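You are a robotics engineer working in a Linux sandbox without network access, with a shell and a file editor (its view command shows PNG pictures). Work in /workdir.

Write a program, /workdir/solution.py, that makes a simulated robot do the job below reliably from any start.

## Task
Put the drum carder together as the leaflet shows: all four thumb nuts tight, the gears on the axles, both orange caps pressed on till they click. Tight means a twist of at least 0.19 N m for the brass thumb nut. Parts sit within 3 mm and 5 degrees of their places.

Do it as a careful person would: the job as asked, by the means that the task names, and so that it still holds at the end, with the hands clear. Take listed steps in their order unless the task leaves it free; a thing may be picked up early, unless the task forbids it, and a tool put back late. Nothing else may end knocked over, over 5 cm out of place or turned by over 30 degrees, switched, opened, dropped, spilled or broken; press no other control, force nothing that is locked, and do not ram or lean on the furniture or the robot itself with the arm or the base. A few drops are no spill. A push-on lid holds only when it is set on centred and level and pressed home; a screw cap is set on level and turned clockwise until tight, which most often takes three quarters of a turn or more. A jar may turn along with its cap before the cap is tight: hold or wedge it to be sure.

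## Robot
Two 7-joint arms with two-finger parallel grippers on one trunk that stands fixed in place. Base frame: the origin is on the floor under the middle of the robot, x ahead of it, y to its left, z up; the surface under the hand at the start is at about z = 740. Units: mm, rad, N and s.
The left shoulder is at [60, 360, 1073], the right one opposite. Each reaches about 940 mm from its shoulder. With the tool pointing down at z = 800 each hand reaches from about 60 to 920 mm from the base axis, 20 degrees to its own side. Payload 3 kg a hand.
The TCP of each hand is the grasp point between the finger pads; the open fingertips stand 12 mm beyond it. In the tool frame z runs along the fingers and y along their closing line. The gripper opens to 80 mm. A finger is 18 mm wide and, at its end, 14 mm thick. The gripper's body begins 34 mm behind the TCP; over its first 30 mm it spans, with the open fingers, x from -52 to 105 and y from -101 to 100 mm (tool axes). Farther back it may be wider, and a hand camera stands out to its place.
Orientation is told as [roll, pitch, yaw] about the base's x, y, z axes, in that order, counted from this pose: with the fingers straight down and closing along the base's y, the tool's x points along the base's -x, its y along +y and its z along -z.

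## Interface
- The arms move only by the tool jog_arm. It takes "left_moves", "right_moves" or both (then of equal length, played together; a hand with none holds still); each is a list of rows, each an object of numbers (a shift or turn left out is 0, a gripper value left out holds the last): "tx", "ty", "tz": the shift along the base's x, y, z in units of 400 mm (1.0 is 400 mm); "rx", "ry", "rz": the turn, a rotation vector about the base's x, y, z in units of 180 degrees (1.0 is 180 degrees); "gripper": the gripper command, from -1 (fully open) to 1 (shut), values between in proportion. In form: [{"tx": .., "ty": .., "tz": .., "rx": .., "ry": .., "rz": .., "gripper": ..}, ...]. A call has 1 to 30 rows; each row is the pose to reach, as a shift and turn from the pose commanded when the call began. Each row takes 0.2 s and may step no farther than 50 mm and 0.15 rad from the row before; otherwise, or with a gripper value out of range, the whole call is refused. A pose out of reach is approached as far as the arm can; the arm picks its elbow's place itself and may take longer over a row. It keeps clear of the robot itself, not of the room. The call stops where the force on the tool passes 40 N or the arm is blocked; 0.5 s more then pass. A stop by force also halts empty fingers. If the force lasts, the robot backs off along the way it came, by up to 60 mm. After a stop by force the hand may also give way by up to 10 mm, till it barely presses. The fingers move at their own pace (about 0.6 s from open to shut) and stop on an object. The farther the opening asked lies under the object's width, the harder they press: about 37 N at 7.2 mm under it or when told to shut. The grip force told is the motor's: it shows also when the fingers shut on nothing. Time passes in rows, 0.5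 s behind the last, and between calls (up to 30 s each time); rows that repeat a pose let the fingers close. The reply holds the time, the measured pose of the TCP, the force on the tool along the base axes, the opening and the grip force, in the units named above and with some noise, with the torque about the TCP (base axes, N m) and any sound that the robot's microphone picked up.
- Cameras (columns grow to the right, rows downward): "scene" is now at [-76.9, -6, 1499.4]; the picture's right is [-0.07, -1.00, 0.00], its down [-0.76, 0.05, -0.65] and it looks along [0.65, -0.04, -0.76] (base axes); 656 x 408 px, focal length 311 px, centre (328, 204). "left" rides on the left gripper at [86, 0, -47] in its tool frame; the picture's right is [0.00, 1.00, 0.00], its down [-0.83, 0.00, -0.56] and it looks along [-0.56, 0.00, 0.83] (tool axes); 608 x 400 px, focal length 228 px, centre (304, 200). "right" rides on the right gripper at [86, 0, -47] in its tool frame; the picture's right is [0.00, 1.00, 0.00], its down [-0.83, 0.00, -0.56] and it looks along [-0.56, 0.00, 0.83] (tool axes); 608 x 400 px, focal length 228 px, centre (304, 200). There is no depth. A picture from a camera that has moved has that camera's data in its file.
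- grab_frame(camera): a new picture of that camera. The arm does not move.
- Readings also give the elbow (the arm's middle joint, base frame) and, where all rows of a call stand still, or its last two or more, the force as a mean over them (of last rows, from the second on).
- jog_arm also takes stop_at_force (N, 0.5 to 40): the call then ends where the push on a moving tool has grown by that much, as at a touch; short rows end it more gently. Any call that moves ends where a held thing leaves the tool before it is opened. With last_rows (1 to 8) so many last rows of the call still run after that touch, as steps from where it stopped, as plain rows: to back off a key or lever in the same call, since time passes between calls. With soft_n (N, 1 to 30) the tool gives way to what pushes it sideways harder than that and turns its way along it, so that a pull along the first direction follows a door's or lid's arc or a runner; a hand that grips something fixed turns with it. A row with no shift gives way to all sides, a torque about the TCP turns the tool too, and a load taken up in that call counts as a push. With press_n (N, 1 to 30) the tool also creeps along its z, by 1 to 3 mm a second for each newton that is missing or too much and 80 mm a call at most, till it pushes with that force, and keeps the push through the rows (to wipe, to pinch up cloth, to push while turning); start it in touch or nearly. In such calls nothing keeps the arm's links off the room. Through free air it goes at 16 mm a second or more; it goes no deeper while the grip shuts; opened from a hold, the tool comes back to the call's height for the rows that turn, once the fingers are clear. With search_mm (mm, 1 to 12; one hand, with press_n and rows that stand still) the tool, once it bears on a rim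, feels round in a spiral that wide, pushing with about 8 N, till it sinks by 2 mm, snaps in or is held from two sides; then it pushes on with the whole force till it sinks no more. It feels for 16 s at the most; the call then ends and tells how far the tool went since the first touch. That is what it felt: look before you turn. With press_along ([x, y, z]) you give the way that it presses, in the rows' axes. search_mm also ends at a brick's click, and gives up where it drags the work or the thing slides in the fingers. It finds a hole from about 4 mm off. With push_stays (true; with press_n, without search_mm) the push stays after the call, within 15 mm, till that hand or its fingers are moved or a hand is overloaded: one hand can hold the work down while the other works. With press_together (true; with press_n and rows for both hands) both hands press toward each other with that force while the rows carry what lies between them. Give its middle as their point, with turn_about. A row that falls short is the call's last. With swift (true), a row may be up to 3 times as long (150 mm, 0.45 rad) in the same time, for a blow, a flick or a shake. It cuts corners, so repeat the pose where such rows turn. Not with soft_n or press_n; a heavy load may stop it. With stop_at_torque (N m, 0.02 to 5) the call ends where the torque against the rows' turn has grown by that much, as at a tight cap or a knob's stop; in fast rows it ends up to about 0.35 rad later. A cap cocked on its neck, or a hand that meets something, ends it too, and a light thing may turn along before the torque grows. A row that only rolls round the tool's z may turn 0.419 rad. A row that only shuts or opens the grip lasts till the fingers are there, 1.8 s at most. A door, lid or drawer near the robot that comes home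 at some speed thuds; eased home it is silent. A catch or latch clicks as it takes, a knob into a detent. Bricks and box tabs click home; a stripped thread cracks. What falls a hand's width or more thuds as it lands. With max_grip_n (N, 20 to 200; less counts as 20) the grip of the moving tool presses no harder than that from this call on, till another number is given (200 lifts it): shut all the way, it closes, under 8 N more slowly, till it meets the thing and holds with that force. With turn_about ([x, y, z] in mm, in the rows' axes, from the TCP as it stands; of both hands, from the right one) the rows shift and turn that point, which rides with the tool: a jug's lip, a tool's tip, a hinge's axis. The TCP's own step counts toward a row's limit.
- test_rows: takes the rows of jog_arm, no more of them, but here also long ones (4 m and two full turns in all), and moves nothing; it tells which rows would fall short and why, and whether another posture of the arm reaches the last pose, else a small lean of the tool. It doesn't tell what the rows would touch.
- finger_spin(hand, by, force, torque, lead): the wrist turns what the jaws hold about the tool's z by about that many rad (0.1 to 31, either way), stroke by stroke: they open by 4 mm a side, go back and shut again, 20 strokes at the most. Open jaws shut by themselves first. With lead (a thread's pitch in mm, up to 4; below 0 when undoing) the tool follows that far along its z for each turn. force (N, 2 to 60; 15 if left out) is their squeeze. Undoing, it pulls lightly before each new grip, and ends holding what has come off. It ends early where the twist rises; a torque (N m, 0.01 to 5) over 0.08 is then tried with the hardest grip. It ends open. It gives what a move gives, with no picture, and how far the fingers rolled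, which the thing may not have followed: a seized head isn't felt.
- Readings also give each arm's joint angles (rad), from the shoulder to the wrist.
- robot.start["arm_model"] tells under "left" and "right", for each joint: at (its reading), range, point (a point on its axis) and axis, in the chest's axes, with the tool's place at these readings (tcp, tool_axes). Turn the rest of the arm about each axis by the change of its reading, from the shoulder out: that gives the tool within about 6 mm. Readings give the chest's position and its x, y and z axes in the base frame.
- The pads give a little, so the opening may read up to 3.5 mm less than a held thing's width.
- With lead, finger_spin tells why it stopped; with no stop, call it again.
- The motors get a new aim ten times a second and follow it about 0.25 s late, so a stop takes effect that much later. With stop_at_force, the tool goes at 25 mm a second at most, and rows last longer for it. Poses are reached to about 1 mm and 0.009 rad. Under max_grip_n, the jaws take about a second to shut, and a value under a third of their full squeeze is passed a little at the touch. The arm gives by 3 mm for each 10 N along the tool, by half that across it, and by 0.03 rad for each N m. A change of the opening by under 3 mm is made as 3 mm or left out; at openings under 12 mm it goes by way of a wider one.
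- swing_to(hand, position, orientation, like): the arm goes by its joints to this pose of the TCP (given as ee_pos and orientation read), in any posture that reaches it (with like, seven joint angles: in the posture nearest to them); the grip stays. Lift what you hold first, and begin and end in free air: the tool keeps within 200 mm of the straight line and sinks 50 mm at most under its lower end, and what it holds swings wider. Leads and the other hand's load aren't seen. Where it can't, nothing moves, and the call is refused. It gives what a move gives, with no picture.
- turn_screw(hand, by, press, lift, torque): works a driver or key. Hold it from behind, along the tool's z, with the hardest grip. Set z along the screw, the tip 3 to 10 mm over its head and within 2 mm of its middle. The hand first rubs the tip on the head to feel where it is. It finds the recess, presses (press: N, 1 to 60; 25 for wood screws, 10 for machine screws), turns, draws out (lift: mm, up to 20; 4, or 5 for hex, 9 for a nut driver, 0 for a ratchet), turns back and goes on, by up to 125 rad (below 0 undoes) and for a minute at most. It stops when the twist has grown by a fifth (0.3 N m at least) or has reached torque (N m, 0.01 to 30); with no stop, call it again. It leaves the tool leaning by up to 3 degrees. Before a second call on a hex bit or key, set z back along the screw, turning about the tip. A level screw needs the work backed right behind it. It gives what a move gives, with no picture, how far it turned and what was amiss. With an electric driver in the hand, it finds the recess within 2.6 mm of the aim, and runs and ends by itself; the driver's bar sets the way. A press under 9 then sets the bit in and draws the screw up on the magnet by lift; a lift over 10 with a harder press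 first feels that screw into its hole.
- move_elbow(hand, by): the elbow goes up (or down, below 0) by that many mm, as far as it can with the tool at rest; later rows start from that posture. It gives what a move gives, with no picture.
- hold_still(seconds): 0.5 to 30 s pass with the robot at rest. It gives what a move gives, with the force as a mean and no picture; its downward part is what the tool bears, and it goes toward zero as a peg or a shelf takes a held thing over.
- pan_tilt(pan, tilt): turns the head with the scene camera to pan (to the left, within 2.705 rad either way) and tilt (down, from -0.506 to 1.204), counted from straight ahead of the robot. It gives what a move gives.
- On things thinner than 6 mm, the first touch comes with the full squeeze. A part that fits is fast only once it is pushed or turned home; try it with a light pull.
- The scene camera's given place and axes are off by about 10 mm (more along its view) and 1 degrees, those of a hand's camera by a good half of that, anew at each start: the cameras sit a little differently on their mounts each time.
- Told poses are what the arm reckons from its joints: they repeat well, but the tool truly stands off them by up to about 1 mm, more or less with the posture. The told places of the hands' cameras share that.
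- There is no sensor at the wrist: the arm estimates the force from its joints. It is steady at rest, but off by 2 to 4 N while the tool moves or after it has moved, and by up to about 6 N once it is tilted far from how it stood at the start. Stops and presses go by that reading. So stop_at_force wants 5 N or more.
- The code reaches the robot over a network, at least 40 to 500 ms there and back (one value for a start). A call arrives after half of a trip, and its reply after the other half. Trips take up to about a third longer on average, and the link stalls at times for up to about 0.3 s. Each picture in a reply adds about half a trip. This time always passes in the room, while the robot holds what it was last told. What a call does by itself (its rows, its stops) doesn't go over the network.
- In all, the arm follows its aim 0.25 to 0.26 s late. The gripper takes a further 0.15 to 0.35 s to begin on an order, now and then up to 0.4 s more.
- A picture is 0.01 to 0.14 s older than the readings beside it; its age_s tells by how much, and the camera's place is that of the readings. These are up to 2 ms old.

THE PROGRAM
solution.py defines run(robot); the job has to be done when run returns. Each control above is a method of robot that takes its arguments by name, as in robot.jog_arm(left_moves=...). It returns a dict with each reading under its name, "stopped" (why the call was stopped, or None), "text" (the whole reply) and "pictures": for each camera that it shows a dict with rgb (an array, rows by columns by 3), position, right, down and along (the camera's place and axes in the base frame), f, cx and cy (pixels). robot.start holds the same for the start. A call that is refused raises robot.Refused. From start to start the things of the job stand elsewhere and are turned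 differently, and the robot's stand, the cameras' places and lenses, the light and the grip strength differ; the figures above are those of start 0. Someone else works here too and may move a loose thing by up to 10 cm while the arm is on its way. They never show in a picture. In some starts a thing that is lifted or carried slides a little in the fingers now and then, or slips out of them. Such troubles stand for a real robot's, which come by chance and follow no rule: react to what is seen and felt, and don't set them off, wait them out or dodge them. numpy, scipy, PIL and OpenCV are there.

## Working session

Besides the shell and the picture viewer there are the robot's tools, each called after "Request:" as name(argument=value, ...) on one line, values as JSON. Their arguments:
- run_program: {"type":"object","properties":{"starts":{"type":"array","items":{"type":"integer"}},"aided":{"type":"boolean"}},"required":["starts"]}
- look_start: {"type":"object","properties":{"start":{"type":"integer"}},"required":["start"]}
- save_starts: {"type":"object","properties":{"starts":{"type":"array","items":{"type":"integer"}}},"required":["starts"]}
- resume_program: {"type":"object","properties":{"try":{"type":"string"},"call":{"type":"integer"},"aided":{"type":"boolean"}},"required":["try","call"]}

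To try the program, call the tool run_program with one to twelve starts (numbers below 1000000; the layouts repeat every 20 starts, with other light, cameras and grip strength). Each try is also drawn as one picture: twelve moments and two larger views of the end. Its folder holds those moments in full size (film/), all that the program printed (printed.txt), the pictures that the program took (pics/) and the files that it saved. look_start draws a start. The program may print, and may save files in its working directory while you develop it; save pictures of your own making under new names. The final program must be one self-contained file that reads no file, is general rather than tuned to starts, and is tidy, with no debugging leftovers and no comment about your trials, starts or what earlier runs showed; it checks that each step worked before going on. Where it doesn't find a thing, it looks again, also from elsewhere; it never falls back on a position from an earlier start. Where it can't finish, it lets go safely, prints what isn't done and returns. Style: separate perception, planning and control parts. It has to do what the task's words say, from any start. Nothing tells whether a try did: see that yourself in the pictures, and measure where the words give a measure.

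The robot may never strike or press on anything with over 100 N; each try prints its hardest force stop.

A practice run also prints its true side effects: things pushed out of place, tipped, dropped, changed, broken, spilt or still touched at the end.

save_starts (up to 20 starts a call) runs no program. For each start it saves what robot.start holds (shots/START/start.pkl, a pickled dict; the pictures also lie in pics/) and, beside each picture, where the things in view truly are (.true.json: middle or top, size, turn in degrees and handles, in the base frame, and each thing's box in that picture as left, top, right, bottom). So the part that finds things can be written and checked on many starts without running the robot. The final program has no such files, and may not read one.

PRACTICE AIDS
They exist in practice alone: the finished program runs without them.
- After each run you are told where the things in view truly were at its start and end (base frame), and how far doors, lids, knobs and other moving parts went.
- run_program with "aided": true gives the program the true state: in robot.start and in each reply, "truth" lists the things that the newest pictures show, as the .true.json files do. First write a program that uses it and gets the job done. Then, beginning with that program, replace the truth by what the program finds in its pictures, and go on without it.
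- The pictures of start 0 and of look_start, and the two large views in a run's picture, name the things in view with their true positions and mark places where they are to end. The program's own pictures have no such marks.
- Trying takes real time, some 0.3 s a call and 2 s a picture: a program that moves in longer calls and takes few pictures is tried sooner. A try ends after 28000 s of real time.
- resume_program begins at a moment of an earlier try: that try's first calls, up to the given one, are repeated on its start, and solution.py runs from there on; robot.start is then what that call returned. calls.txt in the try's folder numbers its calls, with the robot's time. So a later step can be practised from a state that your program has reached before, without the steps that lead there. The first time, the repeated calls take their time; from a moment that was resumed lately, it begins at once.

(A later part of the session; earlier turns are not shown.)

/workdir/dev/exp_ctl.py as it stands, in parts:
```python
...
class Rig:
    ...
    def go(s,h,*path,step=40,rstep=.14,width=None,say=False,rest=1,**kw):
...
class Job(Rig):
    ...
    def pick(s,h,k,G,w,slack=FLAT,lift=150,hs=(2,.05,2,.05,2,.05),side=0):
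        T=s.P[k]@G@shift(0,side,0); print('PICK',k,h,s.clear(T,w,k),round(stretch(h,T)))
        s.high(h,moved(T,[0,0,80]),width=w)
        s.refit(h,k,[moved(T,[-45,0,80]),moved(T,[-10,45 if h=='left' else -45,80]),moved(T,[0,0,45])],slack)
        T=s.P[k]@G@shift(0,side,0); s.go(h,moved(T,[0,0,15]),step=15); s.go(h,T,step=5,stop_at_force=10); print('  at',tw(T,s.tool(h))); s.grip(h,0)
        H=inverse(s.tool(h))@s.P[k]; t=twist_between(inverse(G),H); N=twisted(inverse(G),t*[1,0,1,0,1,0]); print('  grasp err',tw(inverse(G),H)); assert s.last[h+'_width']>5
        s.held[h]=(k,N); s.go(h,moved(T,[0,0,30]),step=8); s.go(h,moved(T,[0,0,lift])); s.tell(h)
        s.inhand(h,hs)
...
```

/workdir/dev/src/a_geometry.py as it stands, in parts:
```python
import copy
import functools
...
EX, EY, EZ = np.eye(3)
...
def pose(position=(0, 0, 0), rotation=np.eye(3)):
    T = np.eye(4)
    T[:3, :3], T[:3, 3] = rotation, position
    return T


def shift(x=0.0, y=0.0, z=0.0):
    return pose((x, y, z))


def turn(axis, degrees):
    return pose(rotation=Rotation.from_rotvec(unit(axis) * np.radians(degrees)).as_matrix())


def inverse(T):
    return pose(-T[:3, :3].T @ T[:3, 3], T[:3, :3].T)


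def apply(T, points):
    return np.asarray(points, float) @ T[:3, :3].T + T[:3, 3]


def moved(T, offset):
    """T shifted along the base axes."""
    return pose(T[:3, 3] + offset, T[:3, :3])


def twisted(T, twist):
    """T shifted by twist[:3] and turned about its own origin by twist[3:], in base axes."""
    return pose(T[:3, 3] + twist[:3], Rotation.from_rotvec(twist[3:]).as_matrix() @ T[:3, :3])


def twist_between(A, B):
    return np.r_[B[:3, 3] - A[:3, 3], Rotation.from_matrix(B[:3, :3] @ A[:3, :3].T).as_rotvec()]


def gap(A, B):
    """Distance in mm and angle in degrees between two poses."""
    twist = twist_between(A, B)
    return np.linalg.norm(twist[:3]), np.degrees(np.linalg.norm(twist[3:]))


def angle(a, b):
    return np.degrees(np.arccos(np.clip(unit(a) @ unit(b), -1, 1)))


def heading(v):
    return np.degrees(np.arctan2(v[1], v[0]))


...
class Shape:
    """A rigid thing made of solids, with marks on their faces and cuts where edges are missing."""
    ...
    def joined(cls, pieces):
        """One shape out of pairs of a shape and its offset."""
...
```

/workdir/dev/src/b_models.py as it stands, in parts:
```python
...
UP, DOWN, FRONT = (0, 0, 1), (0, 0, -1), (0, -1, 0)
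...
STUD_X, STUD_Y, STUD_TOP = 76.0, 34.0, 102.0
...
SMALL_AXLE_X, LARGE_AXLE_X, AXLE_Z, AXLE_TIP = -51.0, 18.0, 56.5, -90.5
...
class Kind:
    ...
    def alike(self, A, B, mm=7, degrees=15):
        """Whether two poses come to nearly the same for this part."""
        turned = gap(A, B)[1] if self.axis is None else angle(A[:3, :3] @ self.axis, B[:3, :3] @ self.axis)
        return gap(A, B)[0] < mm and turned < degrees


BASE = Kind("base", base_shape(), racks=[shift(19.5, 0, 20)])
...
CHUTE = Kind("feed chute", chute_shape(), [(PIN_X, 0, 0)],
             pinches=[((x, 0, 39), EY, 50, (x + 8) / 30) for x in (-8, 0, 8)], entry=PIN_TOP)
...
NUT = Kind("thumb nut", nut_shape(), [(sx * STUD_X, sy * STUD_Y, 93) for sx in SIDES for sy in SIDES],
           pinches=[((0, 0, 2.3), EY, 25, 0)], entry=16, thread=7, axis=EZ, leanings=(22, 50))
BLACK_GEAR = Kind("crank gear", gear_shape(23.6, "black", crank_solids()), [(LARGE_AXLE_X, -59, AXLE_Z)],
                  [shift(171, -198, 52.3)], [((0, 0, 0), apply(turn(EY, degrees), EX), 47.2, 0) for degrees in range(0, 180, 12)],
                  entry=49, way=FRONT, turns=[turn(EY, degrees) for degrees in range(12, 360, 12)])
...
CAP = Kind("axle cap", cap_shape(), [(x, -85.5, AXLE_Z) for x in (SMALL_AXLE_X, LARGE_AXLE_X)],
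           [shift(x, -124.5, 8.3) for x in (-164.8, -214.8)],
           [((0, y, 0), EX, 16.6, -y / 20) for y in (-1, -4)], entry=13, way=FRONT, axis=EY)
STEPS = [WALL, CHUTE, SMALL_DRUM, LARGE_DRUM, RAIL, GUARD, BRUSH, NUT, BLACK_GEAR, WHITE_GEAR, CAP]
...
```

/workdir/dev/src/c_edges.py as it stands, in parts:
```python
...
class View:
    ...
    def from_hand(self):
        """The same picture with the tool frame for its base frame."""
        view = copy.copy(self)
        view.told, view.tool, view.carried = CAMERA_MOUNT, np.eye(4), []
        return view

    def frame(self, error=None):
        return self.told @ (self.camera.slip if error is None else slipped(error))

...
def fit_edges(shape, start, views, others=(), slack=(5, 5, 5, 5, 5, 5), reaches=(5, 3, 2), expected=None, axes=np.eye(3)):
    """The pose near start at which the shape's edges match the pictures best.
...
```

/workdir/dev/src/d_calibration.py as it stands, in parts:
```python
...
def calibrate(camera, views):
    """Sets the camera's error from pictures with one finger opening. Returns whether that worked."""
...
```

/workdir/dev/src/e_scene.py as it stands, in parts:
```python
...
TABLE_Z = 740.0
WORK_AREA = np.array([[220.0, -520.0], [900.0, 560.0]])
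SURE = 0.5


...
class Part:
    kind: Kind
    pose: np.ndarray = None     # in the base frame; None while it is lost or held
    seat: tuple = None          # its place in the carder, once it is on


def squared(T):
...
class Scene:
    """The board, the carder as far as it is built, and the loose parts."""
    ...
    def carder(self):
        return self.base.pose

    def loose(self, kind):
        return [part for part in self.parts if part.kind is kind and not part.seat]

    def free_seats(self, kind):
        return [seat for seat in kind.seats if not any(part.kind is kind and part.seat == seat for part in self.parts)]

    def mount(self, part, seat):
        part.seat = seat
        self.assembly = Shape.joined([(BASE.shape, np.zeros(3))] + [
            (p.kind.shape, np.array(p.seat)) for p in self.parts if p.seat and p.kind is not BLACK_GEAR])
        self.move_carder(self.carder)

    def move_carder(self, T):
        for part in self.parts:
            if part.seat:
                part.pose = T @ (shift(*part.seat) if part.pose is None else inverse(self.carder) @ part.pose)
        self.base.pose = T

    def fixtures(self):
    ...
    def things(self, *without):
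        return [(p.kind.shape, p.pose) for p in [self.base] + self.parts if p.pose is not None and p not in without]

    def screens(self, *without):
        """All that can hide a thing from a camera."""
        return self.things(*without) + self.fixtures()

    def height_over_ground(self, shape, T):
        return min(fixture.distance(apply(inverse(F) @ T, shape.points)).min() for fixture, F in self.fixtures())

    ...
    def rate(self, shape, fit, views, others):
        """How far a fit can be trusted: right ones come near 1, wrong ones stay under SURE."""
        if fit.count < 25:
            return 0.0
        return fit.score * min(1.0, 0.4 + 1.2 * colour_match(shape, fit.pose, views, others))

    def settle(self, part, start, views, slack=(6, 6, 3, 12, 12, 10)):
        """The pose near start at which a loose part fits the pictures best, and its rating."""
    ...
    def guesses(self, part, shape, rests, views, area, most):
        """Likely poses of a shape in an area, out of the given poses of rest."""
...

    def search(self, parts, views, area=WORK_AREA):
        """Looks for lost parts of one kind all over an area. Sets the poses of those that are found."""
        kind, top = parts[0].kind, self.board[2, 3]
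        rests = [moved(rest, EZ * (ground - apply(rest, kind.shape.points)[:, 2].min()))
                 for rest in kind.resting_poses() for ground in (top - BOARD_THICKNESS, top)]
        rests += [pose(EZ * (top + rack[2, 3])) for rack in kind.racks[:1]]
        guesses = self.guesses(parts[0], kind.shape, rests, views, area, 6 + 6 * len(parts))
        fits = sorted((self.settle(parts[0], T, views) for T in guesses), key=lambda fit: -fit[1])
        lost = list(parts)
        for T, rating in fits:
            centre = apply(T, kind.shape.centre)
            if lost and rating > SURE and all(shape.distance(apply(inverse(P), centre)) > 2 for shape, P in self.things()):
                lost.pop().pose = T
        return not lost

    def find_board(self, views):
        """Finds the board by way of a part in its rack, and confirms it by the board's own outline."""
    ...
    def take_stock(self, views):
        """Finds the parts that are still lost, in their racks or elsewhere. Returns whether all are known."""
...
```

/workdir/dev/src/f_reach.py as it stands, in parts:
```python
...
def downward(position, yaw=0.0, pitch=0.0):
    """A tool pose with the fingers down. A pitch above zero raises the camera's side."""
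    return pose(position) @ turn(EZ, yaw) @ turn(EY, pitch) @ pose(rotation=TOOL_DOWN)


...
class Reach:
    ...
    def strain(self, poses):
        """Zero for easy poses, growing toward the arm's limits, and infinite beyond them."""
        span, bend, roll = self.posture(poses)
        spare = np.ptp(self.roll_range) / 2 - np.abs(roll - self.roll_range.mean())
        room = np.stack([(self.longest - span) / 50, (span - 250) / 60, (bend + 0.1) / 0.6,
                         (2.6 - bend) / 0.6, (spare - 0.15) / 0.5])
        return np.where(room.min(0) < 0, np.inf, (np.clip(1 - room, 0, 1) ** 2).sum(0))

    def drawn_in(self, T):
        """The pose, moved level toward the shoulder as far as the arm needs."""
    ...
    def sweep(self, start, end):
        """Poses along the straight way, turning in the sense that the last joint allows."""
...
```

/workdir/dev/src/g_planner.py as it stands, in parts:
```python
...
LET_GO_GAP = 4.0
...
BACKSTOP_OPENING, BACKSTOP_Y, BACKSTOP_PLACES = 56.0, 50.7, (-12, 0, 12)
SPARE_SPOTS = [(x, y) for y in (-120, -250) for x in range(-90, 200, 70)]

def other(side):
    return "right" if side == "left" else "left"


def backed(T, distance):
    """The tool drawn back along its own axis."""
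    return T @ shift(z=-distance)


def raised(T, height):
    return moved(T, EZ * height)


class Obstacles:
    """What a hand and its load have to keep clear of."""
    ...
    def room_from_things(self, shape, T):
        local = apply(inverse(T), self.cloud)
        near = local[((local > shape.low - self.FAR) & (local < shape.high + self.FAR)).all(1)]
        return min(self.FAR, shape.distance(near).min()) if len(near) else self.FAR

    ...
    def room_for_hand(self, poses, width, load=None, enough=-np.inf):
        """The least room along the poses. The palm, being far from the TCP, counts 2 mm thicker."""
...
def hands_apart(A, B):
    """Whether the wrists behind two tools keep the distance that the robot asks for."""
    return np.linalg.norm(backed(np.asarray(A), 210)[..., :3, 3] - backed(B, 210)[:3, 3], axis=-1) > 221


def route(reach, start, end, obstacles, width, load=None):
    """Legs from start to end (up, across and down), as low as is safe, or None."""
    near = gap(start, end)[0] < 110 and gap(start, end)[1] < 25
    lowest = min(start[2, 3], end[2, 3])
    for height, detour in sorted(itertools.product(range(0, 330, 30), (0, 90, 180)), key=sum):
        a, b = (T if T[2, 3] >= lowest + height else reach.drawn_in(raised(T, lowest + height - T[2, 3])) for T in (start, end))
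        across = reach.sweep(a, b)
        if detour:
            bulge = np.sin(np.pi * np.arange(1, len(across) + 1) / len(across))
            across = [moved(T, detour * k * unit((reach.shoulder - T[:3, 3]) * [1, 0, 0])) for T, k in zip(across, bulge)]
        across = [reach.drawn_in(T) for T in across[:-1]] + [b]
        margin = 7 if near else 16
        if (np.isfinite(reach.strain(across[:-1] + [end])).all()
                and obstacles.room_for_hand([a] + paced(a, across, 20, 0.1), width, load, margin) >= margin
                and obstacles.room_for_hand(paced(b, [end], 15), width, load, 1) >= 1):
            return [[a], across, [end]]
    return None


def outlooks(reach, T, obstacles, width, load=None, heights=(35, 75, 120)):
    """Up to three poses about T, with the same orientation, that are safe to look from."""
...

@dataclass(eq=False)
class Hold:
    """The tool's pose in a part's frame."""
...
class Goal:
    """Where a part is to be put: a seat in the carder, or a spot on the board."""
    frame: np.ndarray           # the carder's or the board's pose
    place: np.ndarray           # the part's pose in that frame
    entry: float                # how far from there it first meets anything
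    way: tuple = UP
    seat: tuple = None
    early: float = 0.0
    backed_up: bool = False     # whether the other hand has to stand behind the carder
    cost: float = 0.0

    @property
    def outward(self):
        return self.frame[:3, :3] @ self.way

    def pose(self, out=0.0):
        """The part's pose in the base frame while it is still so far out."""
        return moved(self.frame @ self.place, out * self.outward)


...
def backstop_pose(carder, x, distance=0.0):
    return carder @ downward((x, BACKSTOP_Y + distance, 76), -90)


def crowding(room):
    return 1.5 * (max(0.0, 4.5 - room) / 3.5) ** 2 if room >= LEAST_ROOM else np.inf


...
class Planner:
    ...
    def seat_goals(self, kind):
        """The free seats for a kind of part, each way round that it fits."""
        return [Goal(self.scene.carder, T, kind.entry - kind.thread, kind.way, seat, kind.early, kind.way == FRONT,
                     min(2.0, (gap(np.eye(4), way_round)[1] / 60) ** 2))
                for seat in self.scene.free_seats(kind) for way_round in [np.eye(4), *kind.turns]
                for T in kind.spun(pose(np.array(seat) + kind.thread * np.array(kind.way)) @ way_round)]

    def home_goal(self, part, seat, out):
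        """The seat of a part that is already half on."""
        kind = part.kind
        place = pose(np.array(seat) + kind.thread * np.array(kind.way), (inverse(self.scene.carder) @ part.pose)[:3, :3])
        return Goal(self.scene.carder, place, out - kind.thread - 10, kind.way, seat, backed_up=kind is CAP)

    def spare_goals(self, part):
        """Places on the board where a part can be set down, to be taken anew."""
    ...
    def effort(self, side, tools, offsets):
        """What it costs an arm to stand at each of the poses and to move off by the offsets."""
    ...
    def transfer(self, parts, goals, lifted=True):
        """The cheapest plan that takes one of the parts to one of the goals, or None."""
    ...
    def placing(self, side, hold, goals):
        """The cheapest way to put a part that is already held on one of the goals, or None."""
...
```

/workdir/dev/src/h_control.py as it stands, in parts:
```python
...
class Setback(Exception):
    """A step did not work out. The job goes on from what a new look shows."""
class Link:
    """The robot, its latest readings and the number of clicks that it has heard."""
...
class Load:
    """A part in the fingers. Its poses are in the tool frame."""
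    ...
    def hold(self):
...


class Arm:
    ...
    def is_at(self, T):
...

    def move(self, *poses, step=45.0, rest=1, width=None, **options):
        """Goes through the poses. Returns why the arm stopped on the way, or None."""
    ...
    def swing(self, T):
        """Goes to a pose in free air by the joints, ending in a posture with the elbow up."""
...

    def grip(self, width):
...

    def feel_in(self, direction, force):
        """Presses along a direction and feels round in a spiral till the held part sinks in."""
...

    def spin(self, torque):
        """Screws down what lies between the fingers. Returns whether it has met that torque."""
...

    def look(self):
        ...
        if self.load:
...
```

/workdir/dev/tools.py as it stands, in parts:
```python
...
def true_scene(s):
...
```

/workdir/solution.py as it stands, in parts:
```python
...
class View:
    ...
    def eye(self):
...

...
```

```bash
cd /workdir && python - <<'EOF'
p='/workdir/dev/src/e_scene.py'
s=open(p).read()
s=s.replace('''    seat: tuple = None          # its place in the carder, once it is on
''','''    seat: tuple = None          # its place in the carder, once it is on
    last_seen: np.ndarray = None
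''')
s=s.replace('''        self.assembly = Shape.joined([(BASE.shape, np.zeros(3))] + [
            (p.kind.shape, np.array(p.seat)) for p in self.parts if p.seat and p.kind is not BLACK_GEAR])
        self.move_carder(self.carder)

    def move_carder(self, T):
        for part in self.parts:
            if part.seat:
                part.pose = T @ (shift(*part.seat) if part.pose is None else inverse(self.carder) @ part.pose)
        self.base.pose = T
''','''        part.pose = self.carder @ shift(*seat)
        self.assembly = Shape.joined([(BASE.shape, np.zeros(3))] + [(p.kind.shape, np.array(p.seat)) for p in self.mounted])

    def half_on(self, part):
        """The free seat on which a loose part has made a start and how far out it stands, or None."""
        kind = part.kind
        for seat in self.free_seats(kind) if part.pose is not None and not part.seat else ():
            out = (apply(inverse(self.carder), part.pose[:3, 3]) - seat) @ kind.way
            there = self.carder @ pose(seat + out * np.array(kind.way))
            if -4 < out < kind.entry - 2 and any(kind.alike(there @ T, part.pose, 4, 10) for T in [np.eye(4), *kind.turns]):
                return seat, out
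        return None

    def move_carder(self, T):
        for part in [part for part in self.parts if part.seat or self.half_on(part)]:
            part.pose = T @ inverse(self.carder) @ part.pose
        self.base.pose = T
''')
s=s.replace('''    def loose(self, kind):''','''    @property
    def mounted(self):
        return [part for part in self.parts if part.seat]

    def loose(self, kind):''')
s=s.replace('''        return [(p.kind.shape, p.pose) for p in [self.base] + self.parts if p.pose is not None and p not in without]
''','''        """Shapes and poses of the parts. To leave out the base is to leave out the whole carder."""
        without = list(without) + (self.mounted if self.base in without else [])
        return [(p.kind.shape, p.pose) for p in [self.base] + self.parts if p.pose is not None and p not in without]
''')
s+='''
    def follow_carder(self, views):
        """Measures the carder's pose anew, and searches about if it was moved. Returns whether it is known."""
        others = self.screens(self.base)

        def best_fit(starts):
            levelled = [shift(*T[:2, 3], self.board[2, 3] + BASE.racks[0][2, 3]) @ turn(EZ, heading(T[:3, 0])) for T in starts]
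            return max((fit_edges(self.assembly, T, views, others, (6, 6, 1, 0.1, 0.1, 4), (6, 3, 2)) for T in levelled),
                       key=lambda fit: fit.score * (fit.count > 100))

        fit = best_fit([self.carder])
        if fit.score < CERTAIN:
            area = self.carder[:2, 3] + np.array([[-130], [130]])
            fit = best_fit([fit.pose] + self.guesses(self.base, self.assembly, [shift(z=self.carder[2, 3])], views, area, 5))
        if fit.score > SURE and fit.count > 100:
            self.move_carder(fit.pose)
        return fit.score > SURE and fit.count > 100

    def axle_shift(self, seat, views):
        """How far beside a seat the tip of its axle lies, as a drum has some play in its bearings."""
        axle = np.array([seat[0], 0, AXLE_Z])
        parts = [part for part in self.mounted if part.seat[::2] == seat[::2]]
        shape = Shape.joined([(part.kind.shape, part.seat - axle) for part in parts])
        fit = fit_edges(shape, self.carder @ pose(axle), views, self.screens(*parts), (0.7, 1.5, 0.3, 0.05, 0.01, 0.7),
                        (3, 2), axes=self.carder[:3, :3])
        return apply(inverse(self.carder) @ fit.pose, AXLE_TIP * EY)[0] - seat[0] if fit.score > SURE else 0.0

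    def trace(self, part, starts, views):
        """The pose, near one of the starts on the way to its seat, at which a part fits best, and its rating."""
        shape, way, others = part.kind.shape, np.abs(part.kind.way), self.screens(part)
        slack = np.r_[1.2 + 3 * way, 1.5 + 20 * way * (part.kind is BLACK_GEAR)]
        fits = [fit_edges(shape, T, views, others, slack, (4, 3, 2), axes=self.carder[:3, :3]) for T in starts]
        return max(((fit.pose, self.rate(shape, fit, views, others)) for fit in fits), key=lambda found: found[1])

    def follow(self, part, views):
        """Measures a loose part's pose anew, and searches about if it was moved. Returns whether it is known."""
        before = part.pose
        found, rating = self.trace(part, [before], views) if self.half_on(part) else self.settle(part, before, views)
        part.pose, part.last_seen = found, before[:3, 3]
        if rating < CERTAIN:
            part.pose = None
            self.search([part], views, before[:2, 3] + np.array([[-130], [130]]), max(SURE, rating + 0.03))
        if part.pose is None and rating > SURE:
            part.pose = found
        return part.pose is not None


def seen_in_hand(shape, starts, views):
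    """The best fit of a held shape, in the tool frame. It can slide and pivot between the pads only."""
    views = [view.from_hand() for view in views]
    return max((fit_edges(shape, T, views, slack=(4, 0.05, 4, 0.05, 5, 0.05), reaches=(8, 4, 2)) for T in starts),
               key=lambda fit: fit.score * (fit.count >= 15 * len(views)))
'''
s=s.replace("SURE = 0.5\n","SURE, CERTAIN = 0.5, 0.68\n")
s=s.replace("def search(self, parts, views, area=WORK_AREA):","def search(self, parts, views, area=WORK_AREA, least=SURE):")
s=s.replace("if lost and rating > SURE and all(","if lost and rating > least and all(")
open(p,'w').write(s)

p='/workdir/dev/src/g_planner.py'
s=open(p).read()
s=s.replace('''def route(reach, start, end, obstacles, width, load=None):''','''def route(reach, start, end, obstacles, width, load, other_tool):''')
s=s.replace('''        if (np.isfinite(reach.strain(across[:-1] + [end])).all()
''','''        if (np.isfinite(reach.strain(across[:-1] + [end])).all() and hands_apart(across, other_tool).all()
''')
s=s.replace('''@dataclass(eq=False)
class Hold:''','''def viewpoints(reach, point, obstacles):
    """Poses from which a hand's camera sees the table about a point from several sides."""
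    found = []
    for turned in (-110, -55, 0, 55, 110):
        yaw = heading(point - reach.shoulder) + turned
        for height in (170, 220, 270):
            place = reach.drawn_in(downward(np.r_[point[:2], TABLE_Z + height] - 60 * turn(EZ, yaw)[:3, 0], yaw))
            if np.isfinite(reach.strain(place)) and obstacles.room_for_hand([place], 80) >= 25:
                found.append(place)
                break
    return found


@dataclass(eq=False)
class Hold:''',1)
s+='''
    def spinning(self, seat):
        """The hand and the pose with which to screw down the nut at a seat, or None."""
        around = Obstacles(self.scene, *[part for part in self.scene.loose(NUT) if self.scene.half_on(part)])
        options = []
        for side, yaw in itertools.product(self.reaches, range(0, 360, 15)):
            stroke = np.array([self.scene.carder @ downward(seat + SPIN_HEIGHT * EZ, yaw + more) for more in (-30, 0, 30)])
            cost = self.effort(side, stroke, 50 * EZ).sum()
            if np.isfinite(cost):
                options.append((cost + crowding(around.room_for_hand(stroke, SPIN_OPENING)), side, stroke[1]))
        cost, side, tool = min(options, key=lambda option: option[0], default=(np.inf, None, None))
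        return (side, tool) if np.isfinite(cost) else None
'''
s=s.replace("SPARE_SPOTS =","SPIN_HEIGHT, SPIN_OPENING = 13.0, 38.0\nSPARE_SPOTS =")
open(p,'w').write(s)
EOF
cat > dev/src/i_skills.py <<'EOF'


# =====================================================================================
# Control: the skills that the job is made of
# =====================================================================================

# Where the left hand looks from at first: x, y, yaw and pitch. The right hand does the mirror image.
SURVEY = [(380, 380, -10, 20), (520, 300, -60, 15), (600, 160, -130, 10), (500, 60, -175, 0),
          (470, -60, -90, 10), (380, 60, -15, 0), (480, 120, 50, 20), (470, 220, -20, 35)]
MIRROR = {"left": 1, "right": -1}
HIGH = 990.0                    # a height at which the hands are clear of everything on the table
STAND_OFF = 45.0
TOUCH_N, HARDEST_PUSH_N, NUT_TORQUE = 6.0, 35.0, 0.3


class Skills:
    def __init__(self, link, scene):
        self.link, self.scene = link, scene
        self.arms = {side: Arm(link, side) for side in MIRROR}

    # ---- getting about

    def fly(self, arm, end, width=None):
        """Goes to a high pose by a high way, by the joints if the straight way fails."""
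        if arm.aim[2, 3] < HIGH - 20:
            arm.move(arm.reach.drawn_in(raised(arm.aim, HIGH - arm.aim[2, 3])))
        arm.move(*[arm.reach.drawn_in(T) for T in arm.reach.sweep(arm.aim, end)], width=width)
        if not arm.is_at(end):
            arm.swing(end)

    def travel(self, arm, end, width=None):
        """Goes to a pose in free air, keeping as low as the things on the way allow."""
        legs = route(arm.reach, arm.aim, end, Obstacles(self.scene), max(arm.width, width or 0), arm.burden,
                     self.arms[other(arm.side)].tool)
        if legs is None:
            raise Setback(f"the {arm.side} hand has no safe way")
        up, across, down = legs
        if gap(arm.aim, up[0])[0] > 1:
            arm.go(*up)
        if not arm.move(*across, width=width) and not arm.is_at(across[-1]):
            arm.aim = arm.tool
            self.fly(arm, arm.reach.drawn_in(raised(end, max(0, HIGH - end[2, 3]))))
            arm.go(*across[-1:])
        if not arm.is_at(across[-1]):
            raise Setback(f"the {arm.side} hand was stopped on its way")
        if gap(arm.aim, end)[0] > 1:
            arm.go(*down, step=30)

    def park(self, arm):
        place = downward((360, 395 * MIRROR[arm.side], 1120))
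        if not arm.is_at(place):
            self.fly(arm, place, width=None if arm.load else 80)

    def take_over(self, side):
        """The arm of that side, with the other one out of its way."""
        self.park(self.arms[other(side)])
        return self.arms[side]

    def withdraw(self, arm):
        arm.move(backed(arm.aim, 12), step=6, rest=0)
        arm.move(arm.reach.drawn_in(backed(arm.aim, STAND_OFF - 12)), step=20)

    # ---- looking

    def survey(self, side, offset=(0, 0, 0)):
        arm, sign, views = self.take_over(side), MIRROR[side], []
        for x, y, yaw, pitch in SURVEY:
            self.fly(arm, arm.reach.drawn_in(moved(downward((x, sign * y, HIGH), sign * yaw, pitch), offset)), width=80)
            views.append(arm.look())
        return views

    def look_from(self, arm, poses, width=None):
        views = []
        for T in poses:
            self.travel(arm, T, width)
            views.append(arm.look())
        return views

    def look_about(self, arm, T, width=None, heights=(55, 90, 130)):
        """Pictures from two sides of a pose, the nearer side first."""
        poses = outlooks(arm.reach, T, Obstacles(self.scene), width or arm.width, arm.burden, heights)[:2]
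        return self.look_from(arm, sorted(poses, key=lambda P: gap(P, arm.aim)[0]), width)

    def look_over(self, point):
        """Pictures of the table about a point, taken by the nearer hand."""
        arm = self.take_over(min(MIRROR, key=lambda side: np.linalg.norm(self.arms[side].reach.shoulder - point)))
        return self.look_from(arm, viewpoints(arm.reach, point, Obstacles(self.scene)), 80)

    def find_carder(self, views):
        """Measures the carder from the pictures. Returns whether it stands about where it stood."""
        before = self.scene.carder
        if not self.scene.follow_carder(views):
            raise Setback("the carder is not made out")
        distance, degrees = gap(before, self.scene.carder)
        return distance < 6 and degrees < 3

    # ---- taking a part

    def take(self, arm, pick, hold):
        part = pick.part
        grasp = inverse(part.pose) @ pick.pose @ hold.tool
        views = self.look_about(arm, part.pose @ grasp, pick.opening)
        for last_look in (False, True):
            before = part.pose
            if last_look:
                views += self.look_from(arm, [backed(part.pose @ grasp, STAND_OFF)], pick.opening)
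            if views and not (self.scene.follow(part, views) and part.kind.alike(before, part.pose, 6, 8)):
                raise Setback(f"the {part.kind.name} is not where it was")
        tool = part.pose @ grasp
        try:
            arm.go(backed(tool, STAND_OFF - 12), tool, step=5, stop_at_force=10)
            arm.grip(0)
            self.check_grip(arm, part, hold, inverse(grasp))
        except Setback:
            arm.grip(pick.opening)
            self.withdraw(arm)
            raise

    def check_grip(self, arm, part, hold, planned):
        """Makes the part the arm's load if the opening and the camera agree that it is in the fingers."""
        if not -7 < arm.width - hold.width < 2.5:
            raise Setback(f"the fingers missed the {part.kind.name}")
        in_hand = twisted(planned, twist_between(planned, inverse(arm.tool) @ part.pose) * [1, 0, 1, 0, 1, 0])
        seen = seen_in_hand(part.kind.shape, [in_hand], [arm.look()])
        arm.load, part.pose = Load(part, in_hand, hold.width, seen), None

    def lift(self, arm):
        arm.go(raised(arm.aim, 20), step=7, rest=0)
        arm.go(arm.reach.drawn_in(raised(arm.aim, 40)), step=20)

    def check_load(self, arm, views):
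        """Follows a part that slides in the fingers. Returns whether it lies about as it lay."""
        load = arm.load
        shape, before = load.part.kind.shape, load.seen
        seen = seen_in_hand(shape, [before.pose], views)
        if seen.score < before.score - 0.15:
            slides = itertools.product((-6, 0, 6), (-6, 0, 6, 12), (-20, -10, 0, 10, 20))
            starts = [shift(x, 0, z) @ turn(EY, degrees) @ before.pose for x, z, degrees in slides]
            seen = seen_in_hand(shape, [seen.pose, seen_in_hand(shape, starts, views[-1:]).pose], views)
        slide = seen.pose @ inverse(before.pose)
        distance, degrees = gap(before.pose, seen.pose)
        if seen.score > SURE and (distance > 1.5 or degrees > 1.5):
            load.pose, load.seen = slide @ load.pose, seen
        return distance < 4 and degrees < 5

    # ---- putting a part on

    def size_up(self, arm, put):
        """Brings the load before its goal and measures both. Returns whether the plan still stands."""
        goal, load = put.goal, arm.load

        def hover():
            return goal.pose(goal.entry + 12) @ inverse(load.pose)

        lowest = apply(goal.pose(goal.entry + 12), load.part.kind.shape.points)[:, 2].min()
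        clear = raised(hover(), max(0.0, self.scene.carder[2, 3] + STUD_TOP + 12 - lowest) if goal.seat else 20)
        views = self.look_about(arm, clear, heights=(15, 45, 80))
        for last_look in (False, True):
            if last_look:
                views += self.look_from(arm, [hover()])
            if views:
                steady = self.check_load(arm, views)
                for view in views:
                    view.carried = [(load.part.kind.shape, view.tool @ load.pose)]
                if goal.seat:
                    steady &= self.find_carder(views)
                    goal.frame = self.scene.carder
                if not steady:
                    return False
        if goal.way == FRONT:
            goal.frame = goal.frame @ shift(x=self.scene.axle_shift(goal.seat, views))
        return True

    def still_out(self, arm, goal):
        """How far the load has yet to go."""
        return ((arm.tool @ arm.load.pose)[:3, 3] - goal.pose()[:3, 3]) @ goal.outward

    def line_up(self, arm, goal):
        """Creeps up to where the load meets the carder, making up for the arm's errors on the way."""
        arm.go(goal.pose(goal.entry + 8) @ inverse(arm.load.pose), step=4)
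        for before, out in ((8, 5), (5, 2)):
            error = goal.pose(goal.entry + before)[:3, 3] - (arm.tool @ arm.load.pose)[:3, 3]
            arm.move(moved(arm.aim, 0.6 * error - (before - out) * goal.outward), step=2, rest=0)

    def slide_in(self, arm, put):
        """Slides the load in under a light touch, and feels for the way where it catches."""
        goal, light = put.goal, put.goal.way == FRONT
        for _ in range(4):
            to_go = self.still_out(arm, goal) - (put.short or -3)
            arm.move(moved(arm.aim, -to_go * goal.outward), step=3, stop_at_force=TOUCH_N)
            if self.still_out(arm, goal) > put.short + 3.5:
                arm.feel_in(-goal.outward, 5 if light else 10)
            if self.still_out(arm, goal) < put.short + 3.5:
                return
        raise Setback(f"the {arm.load.part.kind.name} does not go on")

    def snap_on(self, arm, goal):
        """Pushes a cap on in small steps till it clicks."""
        clicks, unloaded = self.link.clicks, arm.force

        def push():
            return (arm.force - unloaded) @ goal.outward

        arm.move(moved(arm.aim, -(self.still_out(arm, goal) + 2) * goal.outward), step=2, stop_at_force=TOUCH_N)
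        if self.still_out(arm, goal) > goal.entry - 4:
            arm.feel_in(-goal.outward, 5)
        while self.link.clicks == clicks and abs(push()) < HARDEST_PUSH_N and self.still_out(arm, goal) > -14:
            if arm.move(moved(arm.aim, -2 * goal.outward)):
                break
        arm.move(moved(arm.aim, 0.25 * abs(push()) * goal.outward))
        if self.link.clicks == clicks:
            raise Setback("the cap did not click")

    def let_go(self, arm):
        load, arm.load = arm.load, None
        load.part.pose = arm.tool @ load.pose
        arm.grip(load.width + 2 * LET_GO_GAP)
        self.withdraw(arm)

    @contextlib.contextmanager
    def backstop(self, arm, x):
        """Stands a hand's fingers behind the rear rail for as long as the other one pushes."""
        if x is None:
            yield
            return
        measured = self.scene.carder
        try:
            above = [arm.reach.drawn_in(raised(backstop_pose(measured, x, 25), 65)), raised(backstop_pose(measured, x, 7), 50)]
            if not self.find_carder(self.look_from(arm, above, BACKSTOP_OPENING)):
                raise Setback("the carder was moved")
            arm.go(backstop_pose(self.scene.carder, x, 7), step=5, stop_at_force=10)
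            arm.go(backstop_pose(self.scene.carder, x), step=2)
            yield
        finally:
            arm.move(moved(arm.aim, 7 * measured[:3, 1]), step=4, rest=0)
            arm.move(arm.reach.drawn_in(raised(arm.aim, 70)), step=20)
            self.park(arm)

    def put_on(self, arm, put):
        """Puts the load on its goal and lets go. If it does not go on, it is drawn off again."""
        goal = put.goal
        with self.backstop(self.arms[other(arm.side)], put.backstop):
            try:
                if self.still_out(arm, goal) > goal.entry + 4:
                    self.line_up(arm, goal)
                if arm.load.part.kind is CAP and goal.seat:
                    self.snap_on(arm, goal)
                else:
                    self.slide_in(arm, put)
            except Setback:
                if arm.load:
                    arm.move(moved(arm.aim, (goal.entry + 12 - self.still_out(arm, goal)) * goal.outward), step=5)
                raise
            self.let_go(arm)

    def inspect(self, arm, part, goal):
        """Looks where a part has come to rest after it was let go."""
        released, part.last_seen = part.pose, part.pose[:3, 3]
        views = [arm.look()] + self.look_about(arm, arm.aim, heights=(15, 45, 80))
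        if goal.seat is None:
            part.pose = goal.pose()
            self.scene.follow(part, views)
            return
        self.find_carder(views)
        released = self.scene.carder @ inverse(goal.frame) @ released
        goal.frame = self.scene.carder
        found, rating = self.scene.trace(part, [goal.pose(), released], views)
        if rating < CERTAIN:
            found, rating = self.scene.trace(part, [found] + [goal.pose(out) for out in np.arange(6, goal.entry, 6)], views)
        part.pose = found if rating > SURE else None

    # ---- tightening a nut

    def tighten(self, arm, part, seat, tool):
        """Screws a nut down its stud. tool is where the hand stands when the nut is down."""
        local = inverse(self.scene.carder) @ tool
        views = self.look_about(arm, tool, SPIN_OPENING) + self.look_from(arm, [raised(tool, STAND_OFF)], SPIN_OPENING)
        if not self.find_carder(views):
            raise Setback("the carder was moved")
        tool, out = self.scene.carder @ local, self.scene.half_on(part)[1]
        try:
            arm.go(raised(tool, STAND_OFF - 10), raised(tool, max(0.0, out - 1)), step=5, stop_at_force=10)
            for _ in range(5):
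                if arm.spin(NUT_TORQUE):
                    return
                arm.go(pose(np.r_[arm.aim[:2, 3], max(arm.aim[2, 3], tool[2, 3] + 1)], tool[:3, :3]), width=SPIN_OPENING)
            raise Setback("the nut does not come tight")
        finally:
            self.withdraw(arm)
EOF
cat > dev/src/j_job.py <<'EOF'


# =====================================================================================
# The job, in the leaflet's order
# =====================================================================================

SEATED_MM = 2.5


class Job:
    def __init__(self, robot):
        self.scene = Scene()
        self.skills = Skills(Link(robot), self.scene)
        self.planner = Planner(self.scene, {side: arm.reach for side, arm in self.skills.arms.items()})
        self.searches = 0

    def get_bearings(self):
        """Calibrates both cameras and finds the kit, looking from new places till that has worked."""
        views, calibrated = {side: [] for side in MIRROR}, set()
        for offset in ((0, 0, 0), (60, 0, 30), (-20, 50, 60)):
            for side in ("right", "left"):
                views[side] += self.skills.survey(side, offset)
                if side not in calibrated and calibrate(self.skills.arms[side].camera, views[side]):
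                    calibrated.add(side)
            both = views["left"] + views["right"]
            if len(calibrated) == 2 and (self.scene.board is not None or self.scene.find_board(both)):
                self.scene.take_stock(both)
                if self.scene.carder is not None:
                    return
        raise Setback("the kit is not made out")

    def find_again(self, part):
        """Looks for a lost part about the place where it was last, then all over the table."""
        if part.last_seen is not None:
            views = self.skills.look_over(part.last_seen)
            if views and self.scene.search([part], views, part.last_seen[:2] + np.array([[-200], [200]])):
                return
        self.searches += 1
        offset = (40 * (self.searches % 3 - 1), 30 * (-1) ** self.searches, 0)
        views = self.skills.survey("right", offset) + self.skills.survey("left", offset)
        self.scene.follow_carder(views)
        if not self.scene.search([part], views):
            raise Setback(f"a {part.kind.name} is not found")

    def next_plan(self, kind):
        """A plan that takes a part to its seat, or else to a place from which that can be done."""
        parts = [part for part in self.scene.loose(kind) if part.pose is not None]
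        level = [part for part in parts if kind.racks or angle(part.pose[:3, 2], EZ) < 6]
        plan = self.planner.transfer(level, self.planner.seat_goals(kind))
        for part in parts:
            plan = plan or self.planner.transfer([part], self.planner.spare_goals(part))
        if plan is None:
            raise Setback(f"no way is found to take the {kind.name}")
        return plan

    def deliver(self, arm, put, ready=False):
        """Gets the load on to a seat or, failing that, down on the board. Returns the goal that it came to."""
        part = arm.load.part
        for attempt in range(7):
            try:
                if put and (ready or self.skills.size_up(arm, put)):
                    self.skills.put_on(arm, put)
                    return put.goal
            except Setback:
                if arm.load is None:
                    raise
                self.planner.failures.append((arm.side, put.goal.pose() @ arm.load.hold.tool))
            seats = self.planner.seat_goals(part.kind) if put and put.goal.seat and attempt < 3 else []
            ready, put = False, (self.planner.placing(arm.side, arm.load.hold, seats)
                                 or self.planner.placing(arm.side, arm.load.hold, self.planner.spare_goals(part)))
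        raise Setback(f"the {part.kind.name} can't be put down")

    def carry_out(self, plan, lifted=True):
        arm, part = self.skills.take_over(plan.side), plan.pick.part
        try:
            self.skills.take(arm, plan.pick, plan.hold)
        except Setback:
            if part.pose is not None and part.kind.alike(part.pose, plan.pick.pose):
                self.planner.failures.append((plan.side, plan.pick.pose @ plan.hold.tool))
            raise
        if lifted:
            self.skills.lift(arm)
        goal = self.deliver(arm, plan.put, ready=not lifted)
        self.skills.inspect(arm, part, goal)
        if not part.kind.thread:
            self.note_if_seated(part)

    def note_if_seated(self, part):
        seat, out = self.scene.half_on(part) or (None, np.inf)
        if out < SEATED_MM:
            self.scene.mount(part, seat)

    def screw_down(self, part, seat):
        found = self.planner.spinning(seat)
        if found is None:
            raise Setback("no hand can turn the nut")
        side, tool = found
        arm = self.skills.take_over(side)
        try:
            self.skills.tighten(arm, part, seat, tool)
        except Setback:
            self.planner.failures.append(found)
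            raise
        part.pose = self.scene.carder @ shift(*seat)
        self.skills.inspect(arm, part, Goal(self.scene.carder, shift(*seat), NUT.entry, seat=seat))
        self.note_if_seated(part)

    def advance(self, kind):
        """Does the next thing that the parts of a kind need."""
        for part in self.scene.loose(kind):
            if part.pose is None:
                return self.find_again(part)
        for part in self.scene.loose(kind):
            seat, out = self.scene.half_on(part) or (None, None)
            if seat and kind.thread and out < kind.thread + 3.5:
                return self.screw_down(part, seat)
            plan = seat and self.planner.transfer([part], [self.planner.home_goal(part, seat, out)], lifted=False)
            if plan:
                return self.carry_out(plan, lifted=False)
        return self.carry_out(self.next_plan(kind))

    def assemble(self):
        self.get_bearings()
        for kind in STEPS:
            trouble = None
            for _ in range(8 + 4 * len(kind.seats)):
                try:
                    if self.scene.loose(kind):
                        self.advance(kind)
                except Setback as setback:
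                    trouble = setback
                    if any(arm.load for arm in self.skills.arms.values()):
                        raise
            if self.scene.loose(kind):
                raise trouble or Setback(f"the {kind.name} does not stay in its seat")

    def clear_hands(self):
        """Sets down what a hand still holds, right where it is, and parks both."""
        for arm in self.skills.arms.values():
            with contextlib.suppress(Setback):
                if arm.load:
                    arm.move(raised(arm.aim, TABLE_Z - arm.aim[2, 3]), step=5, stop_at_force=TOUCH_N)
                    self.skills.let_go(arm)
            with contextlib.suppress(Setback):
                self.skills.park(arm)


def run(robot):
    job = Job(robot)
    try:
        job.assemble()
    except Setback as setback:
        print(f"Stopped: {setback}.")
    finally:
        job.clear_hands()
    missing = [part.kind.name for part in job.scene.parts if not part.seat]
    print("Not on the carder: " + ", ".join(missing) + "." if missing else "The drum carder is put together.")
EOF
sed -i 's/^import copy$/import contextlib\nimport copy/' dev/src/a_geometry.py; cat /tmp/bash_jobs.1000/506ca1e57644/stdout
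```

```text
start 1 [650.8  -25.13];  thumb nut NONE 74.3;
start 5 [600.8  -75.13];  feed chute NONE 13.1;
start 6 [700.8  -25.13];  thumb nut NONE 64.0;
start 8 [ 600.8  -125.13];  thumb nut NONE 68.8;
start 11 [650.8   24.87];  thumb nut NONE 72.4;
start 13 [700.8  -25.13];  thumb nut NONE 69.7;
start 14 [ 650.8  -125.13];  thumb nut NONE 49.7;
start 16 [600.8  -75.13];  thumb nut NONE 70.0;
start 17 [700.8  -75.13];  side wall NONE 0.1;
start 18 [ 650.8  -125.13];  thumb nut NONE 101.3;  thumb nut NONE 38.3;
start 19 [600.8   24.87];  thumb nut NONE 71.5;
  relay feed chute   l tilt 52 pick [-251 -313   37] y56 l[ 18 -12] o66 | put [ -28 -125   42] y-150 l[ 15 -26] 0.6
  relay feed chute   l tilt 52 pick [-229 -321   39] y-93 l[27 -1] o66 | put [ -29 -125   44] y30 l[ 12 -22] 1.0
  relay thumb nut    r tilt 50 pick [ -63 -286   11] y-90 l[35  0] o34 | put [ 190 -119   15] y-75 l[-14  -4] 4.1
  relay thumb nut    r tilt 44 pick [-121 -285   11] y-90 l[29  0] o41 | put [ 190 -118   15] y-75 l[-14  -4] 4.1
  relay thumb nut    r tilt 44 pick [-112 -285   11] y-90 l[29  0] o41 | put [ 190 -119   15] y-75 l[-14  -4] 3.7
  relay thumb nut    r tilt 41 pick [ -52 -286   11] y-90 l[26  0] o41 | put [ 190 -118   15] y-75 l[-14  -4] 2.2
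  relay thumb nut    r tilt 38 pick [ -57 -285   10] y-90 l[23  0] o41 | put [ 190 -119   15] y-75 l[-14  -4] 41.6
  relay thumb nut    r tilt 38 pick [ -43 -286   10] y-90 l[23  0] o41 | put [ 190 -119   15] y-75 l[-14  -4] 0.7
  relay thumb nut    r tilt 37 pick [-119 -286   10] y-90 l[22  0] o41 | put [ 190 -119   15] y-75 l[-14  -4] 38.4
  relay thumb nut    r tilt 13 pick [-131 -285   12] y90 l[8 0] o41 | put [ -90 -119   18] y60 l[-4  2] 1.1
  relay thumb nut    r tilt 13 pick [ -73 -285   12] y-90 l[8 0] o41 | put [ -90 -121   18] y75 l[ 5 -1] 4.4
  relay thumb nut    r tilt 12 pick [ -77 -286   12] y-90 l[12  0] o41 | put [ -90 -120   18] y75 l[0 0] 5.7
  relay thumb nut    r tilt 11 pick [-130 -286    9] y90 l[6 0] o41 | put [ -90 -120   15] y60 l[-4  2] 55.8
  relay thumb nut    r tilt 11 pick [ -57 -287    9] y90 l[1 0] o41 | put [ -89 -119   15] y60 l[-9  5] 8.6
  relay feed chute   r tilt 10 pick [-185 -302   43] y-170 l[ 14 -20] o66 | put [ -29 -125   47] y-150 l[ 10 -17] 3.5
  relay feed chute   l tilt 9 pick [-209 -296   39] y36 l[-8 25] o66 | put [ -28 -125   42] y-150 l[ 15 -26] 1.0
  relay side wall    l tilt 0 pick [-268   -8   58] y90 l[5 0] o30 | put [-222   -8   58] y90 l[5 0] 0.1
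17
```

```bash
cd /workdir && cat > /tmp/t3.py <<'EOF'
exec(open('dev/tools.py').read())
for s in range(20):
    sc=true_scene(s); o=[]
    for p in sc.loose(NUT)+sc.loose(CHUTE):
        L=inverse(sc.board)@p.pose; t=angle(L[:3,2],EZ)
        if t>3: o.append(f"{p.kind.name[:1]}{np.round(L[:3,3]).astype(int)} t{t:.0f} h{sc.height_over_ground(p.kind.shape,p.pose):.1f}")
    print(s,' | '.join(o))
EOF
python /tmp/t3.py
```

```text
0 t[ -57 -286    1] t11 h-0.2 | t[-131 -283    1] t13 h-0.3
1 
2 t[ -73 -283    1] t13 h-0.3
3 
4 t[ -63 -281    5] t50 h1.1 | t[-112 -280    4] t44 h0.2 | f[-217 -295   -3] t9 h-0.0
5 f[-178 -290   -2] t10 h0.4
6 
7 t[ -77 -283    1] t12 h-0.3
8 t[-119 -282    3] t37 h0.3
9 t[ -52 -282    4] t41 h0.8 | t[-121 -280    4] t44 h-0.0 | f[-236 -291    4] t52 h-0.5
10 f[-174 -291   -3] t10 h-0.2
11 
12 
13 f[-228 -292    4] t52 h-0.5
14 
15 
16 t[ -57 -281    3] t38 h-0.4
17 t[ -43 -282    3] t38 h0.1
18 t[-130 -285    1] t11 h-0.2
19 
```

```bash
cd /workdir && grep -A14 -E "^start (1|13) " /tmp/c.txt | grep -E "start|nut"; cat > /tmp/t3.py <<'EOF'
exec(open('dev/tools.py').read())
for s in (1,6,8,11,13,14,16,18,19):
    sc=true_scene(s); o=[]
    for p in sc.loose(NUT):
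        L=inverse(sc.board)@p.pose; ob=Obstacles(sc,p)
        o.append(f"{np.round(L[:3,3]).astype(int)} r{ob.room_from_things(NUT.shape,p.pose):.0f}")
    print(s,' | '.join(o))
EOF
python /tmp/t3.py
```

```text
start 1 [650.8  -25.13]
  thumb nut    r pick [-181 -313    8] y-175 l[0 0] o41 | put [-76 -34 108] y180 l[0 0] short 0.0 bs None gc 0.0 0.0 0.5
  thumb nut    r pick [ -34 -257   15] y158 l[0 0] o41 | put [ 76 -34 108] y60 l[0 0] short 0.0 bs None gc 0.0 0.0 1.2
  thumb nut    r pick [  19 -150   18] y101 l[-15  -3] o34 | put [ 74  34 111] y170 l[ -3 -15] short 0.0 bs None gc 0.0 0.0 36.7
  thumb nut NONE 74.3
start 13 [700.8  -25.13]
  thumb nut    r pick [-157 -274   15] y-96 l[0 0] o41 | put [ 76 -34 108] y50 l[0 0] short 0.0 bs None gc 0.0 0.0 6.2
  thumb nut    r pick [ -30 -274   15] y82 l[0 0] o41 | put [ 76  34 108] y50 l[0 0] short 0.0 bs None gc 0.0 0.0 3.8
  thumb nut    l pick [-230 -247   15] y93 l[-5  0] o41 | put [-75 -34 108] y-10 l[1 5] short 0.0 bs None gc 0.0 0.0 3.5
  thumb nut NONE 69.7
1 [-181 -313    0] r30 | [ -34 -257    7] r30 | [  66 -142    7] r23 | [  20 -152    7] r23
6 [-197 -314    0] r30 | [-142 -288    0] r30 | [ 123 -138    7] r30 | [  49 -140    7] r30
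8 [-119 -282    3] r25 | [ -12 -233    7] r30 | [ -69 -232    7] r27 | [  84 -155    7] r18
11 [-159 -299    0] r28 | [-211 -307    0] r28 | [ -16 -194    7] r30 | [  90 -128    7] r30
13 [ -30 -274    7] r30 | [-157 -274    7] r25 | [-230 -248    7] r23 | [  73 -129    7] r30
14 [  -6 -219    7] r30 | [ -69 -232    7] r27 | [  41 -158    7] r17 | [ -69 -177    7] r25
16 [ -57 -281    3] r30 | [   0 -240    7] r30 | [ 151 -146    7] r26 | [  67 -149    7] r23
18 [-130 -285    1] r30 | [  83 -149    7] r23 | [ -43 -185    7] r30 | [  30 -156    7] r24
19 [   3 -265    7] r30 | [-197 -313    0] r30 | [ -16 -202    7] r30 | [  76 -136    7] r30
```

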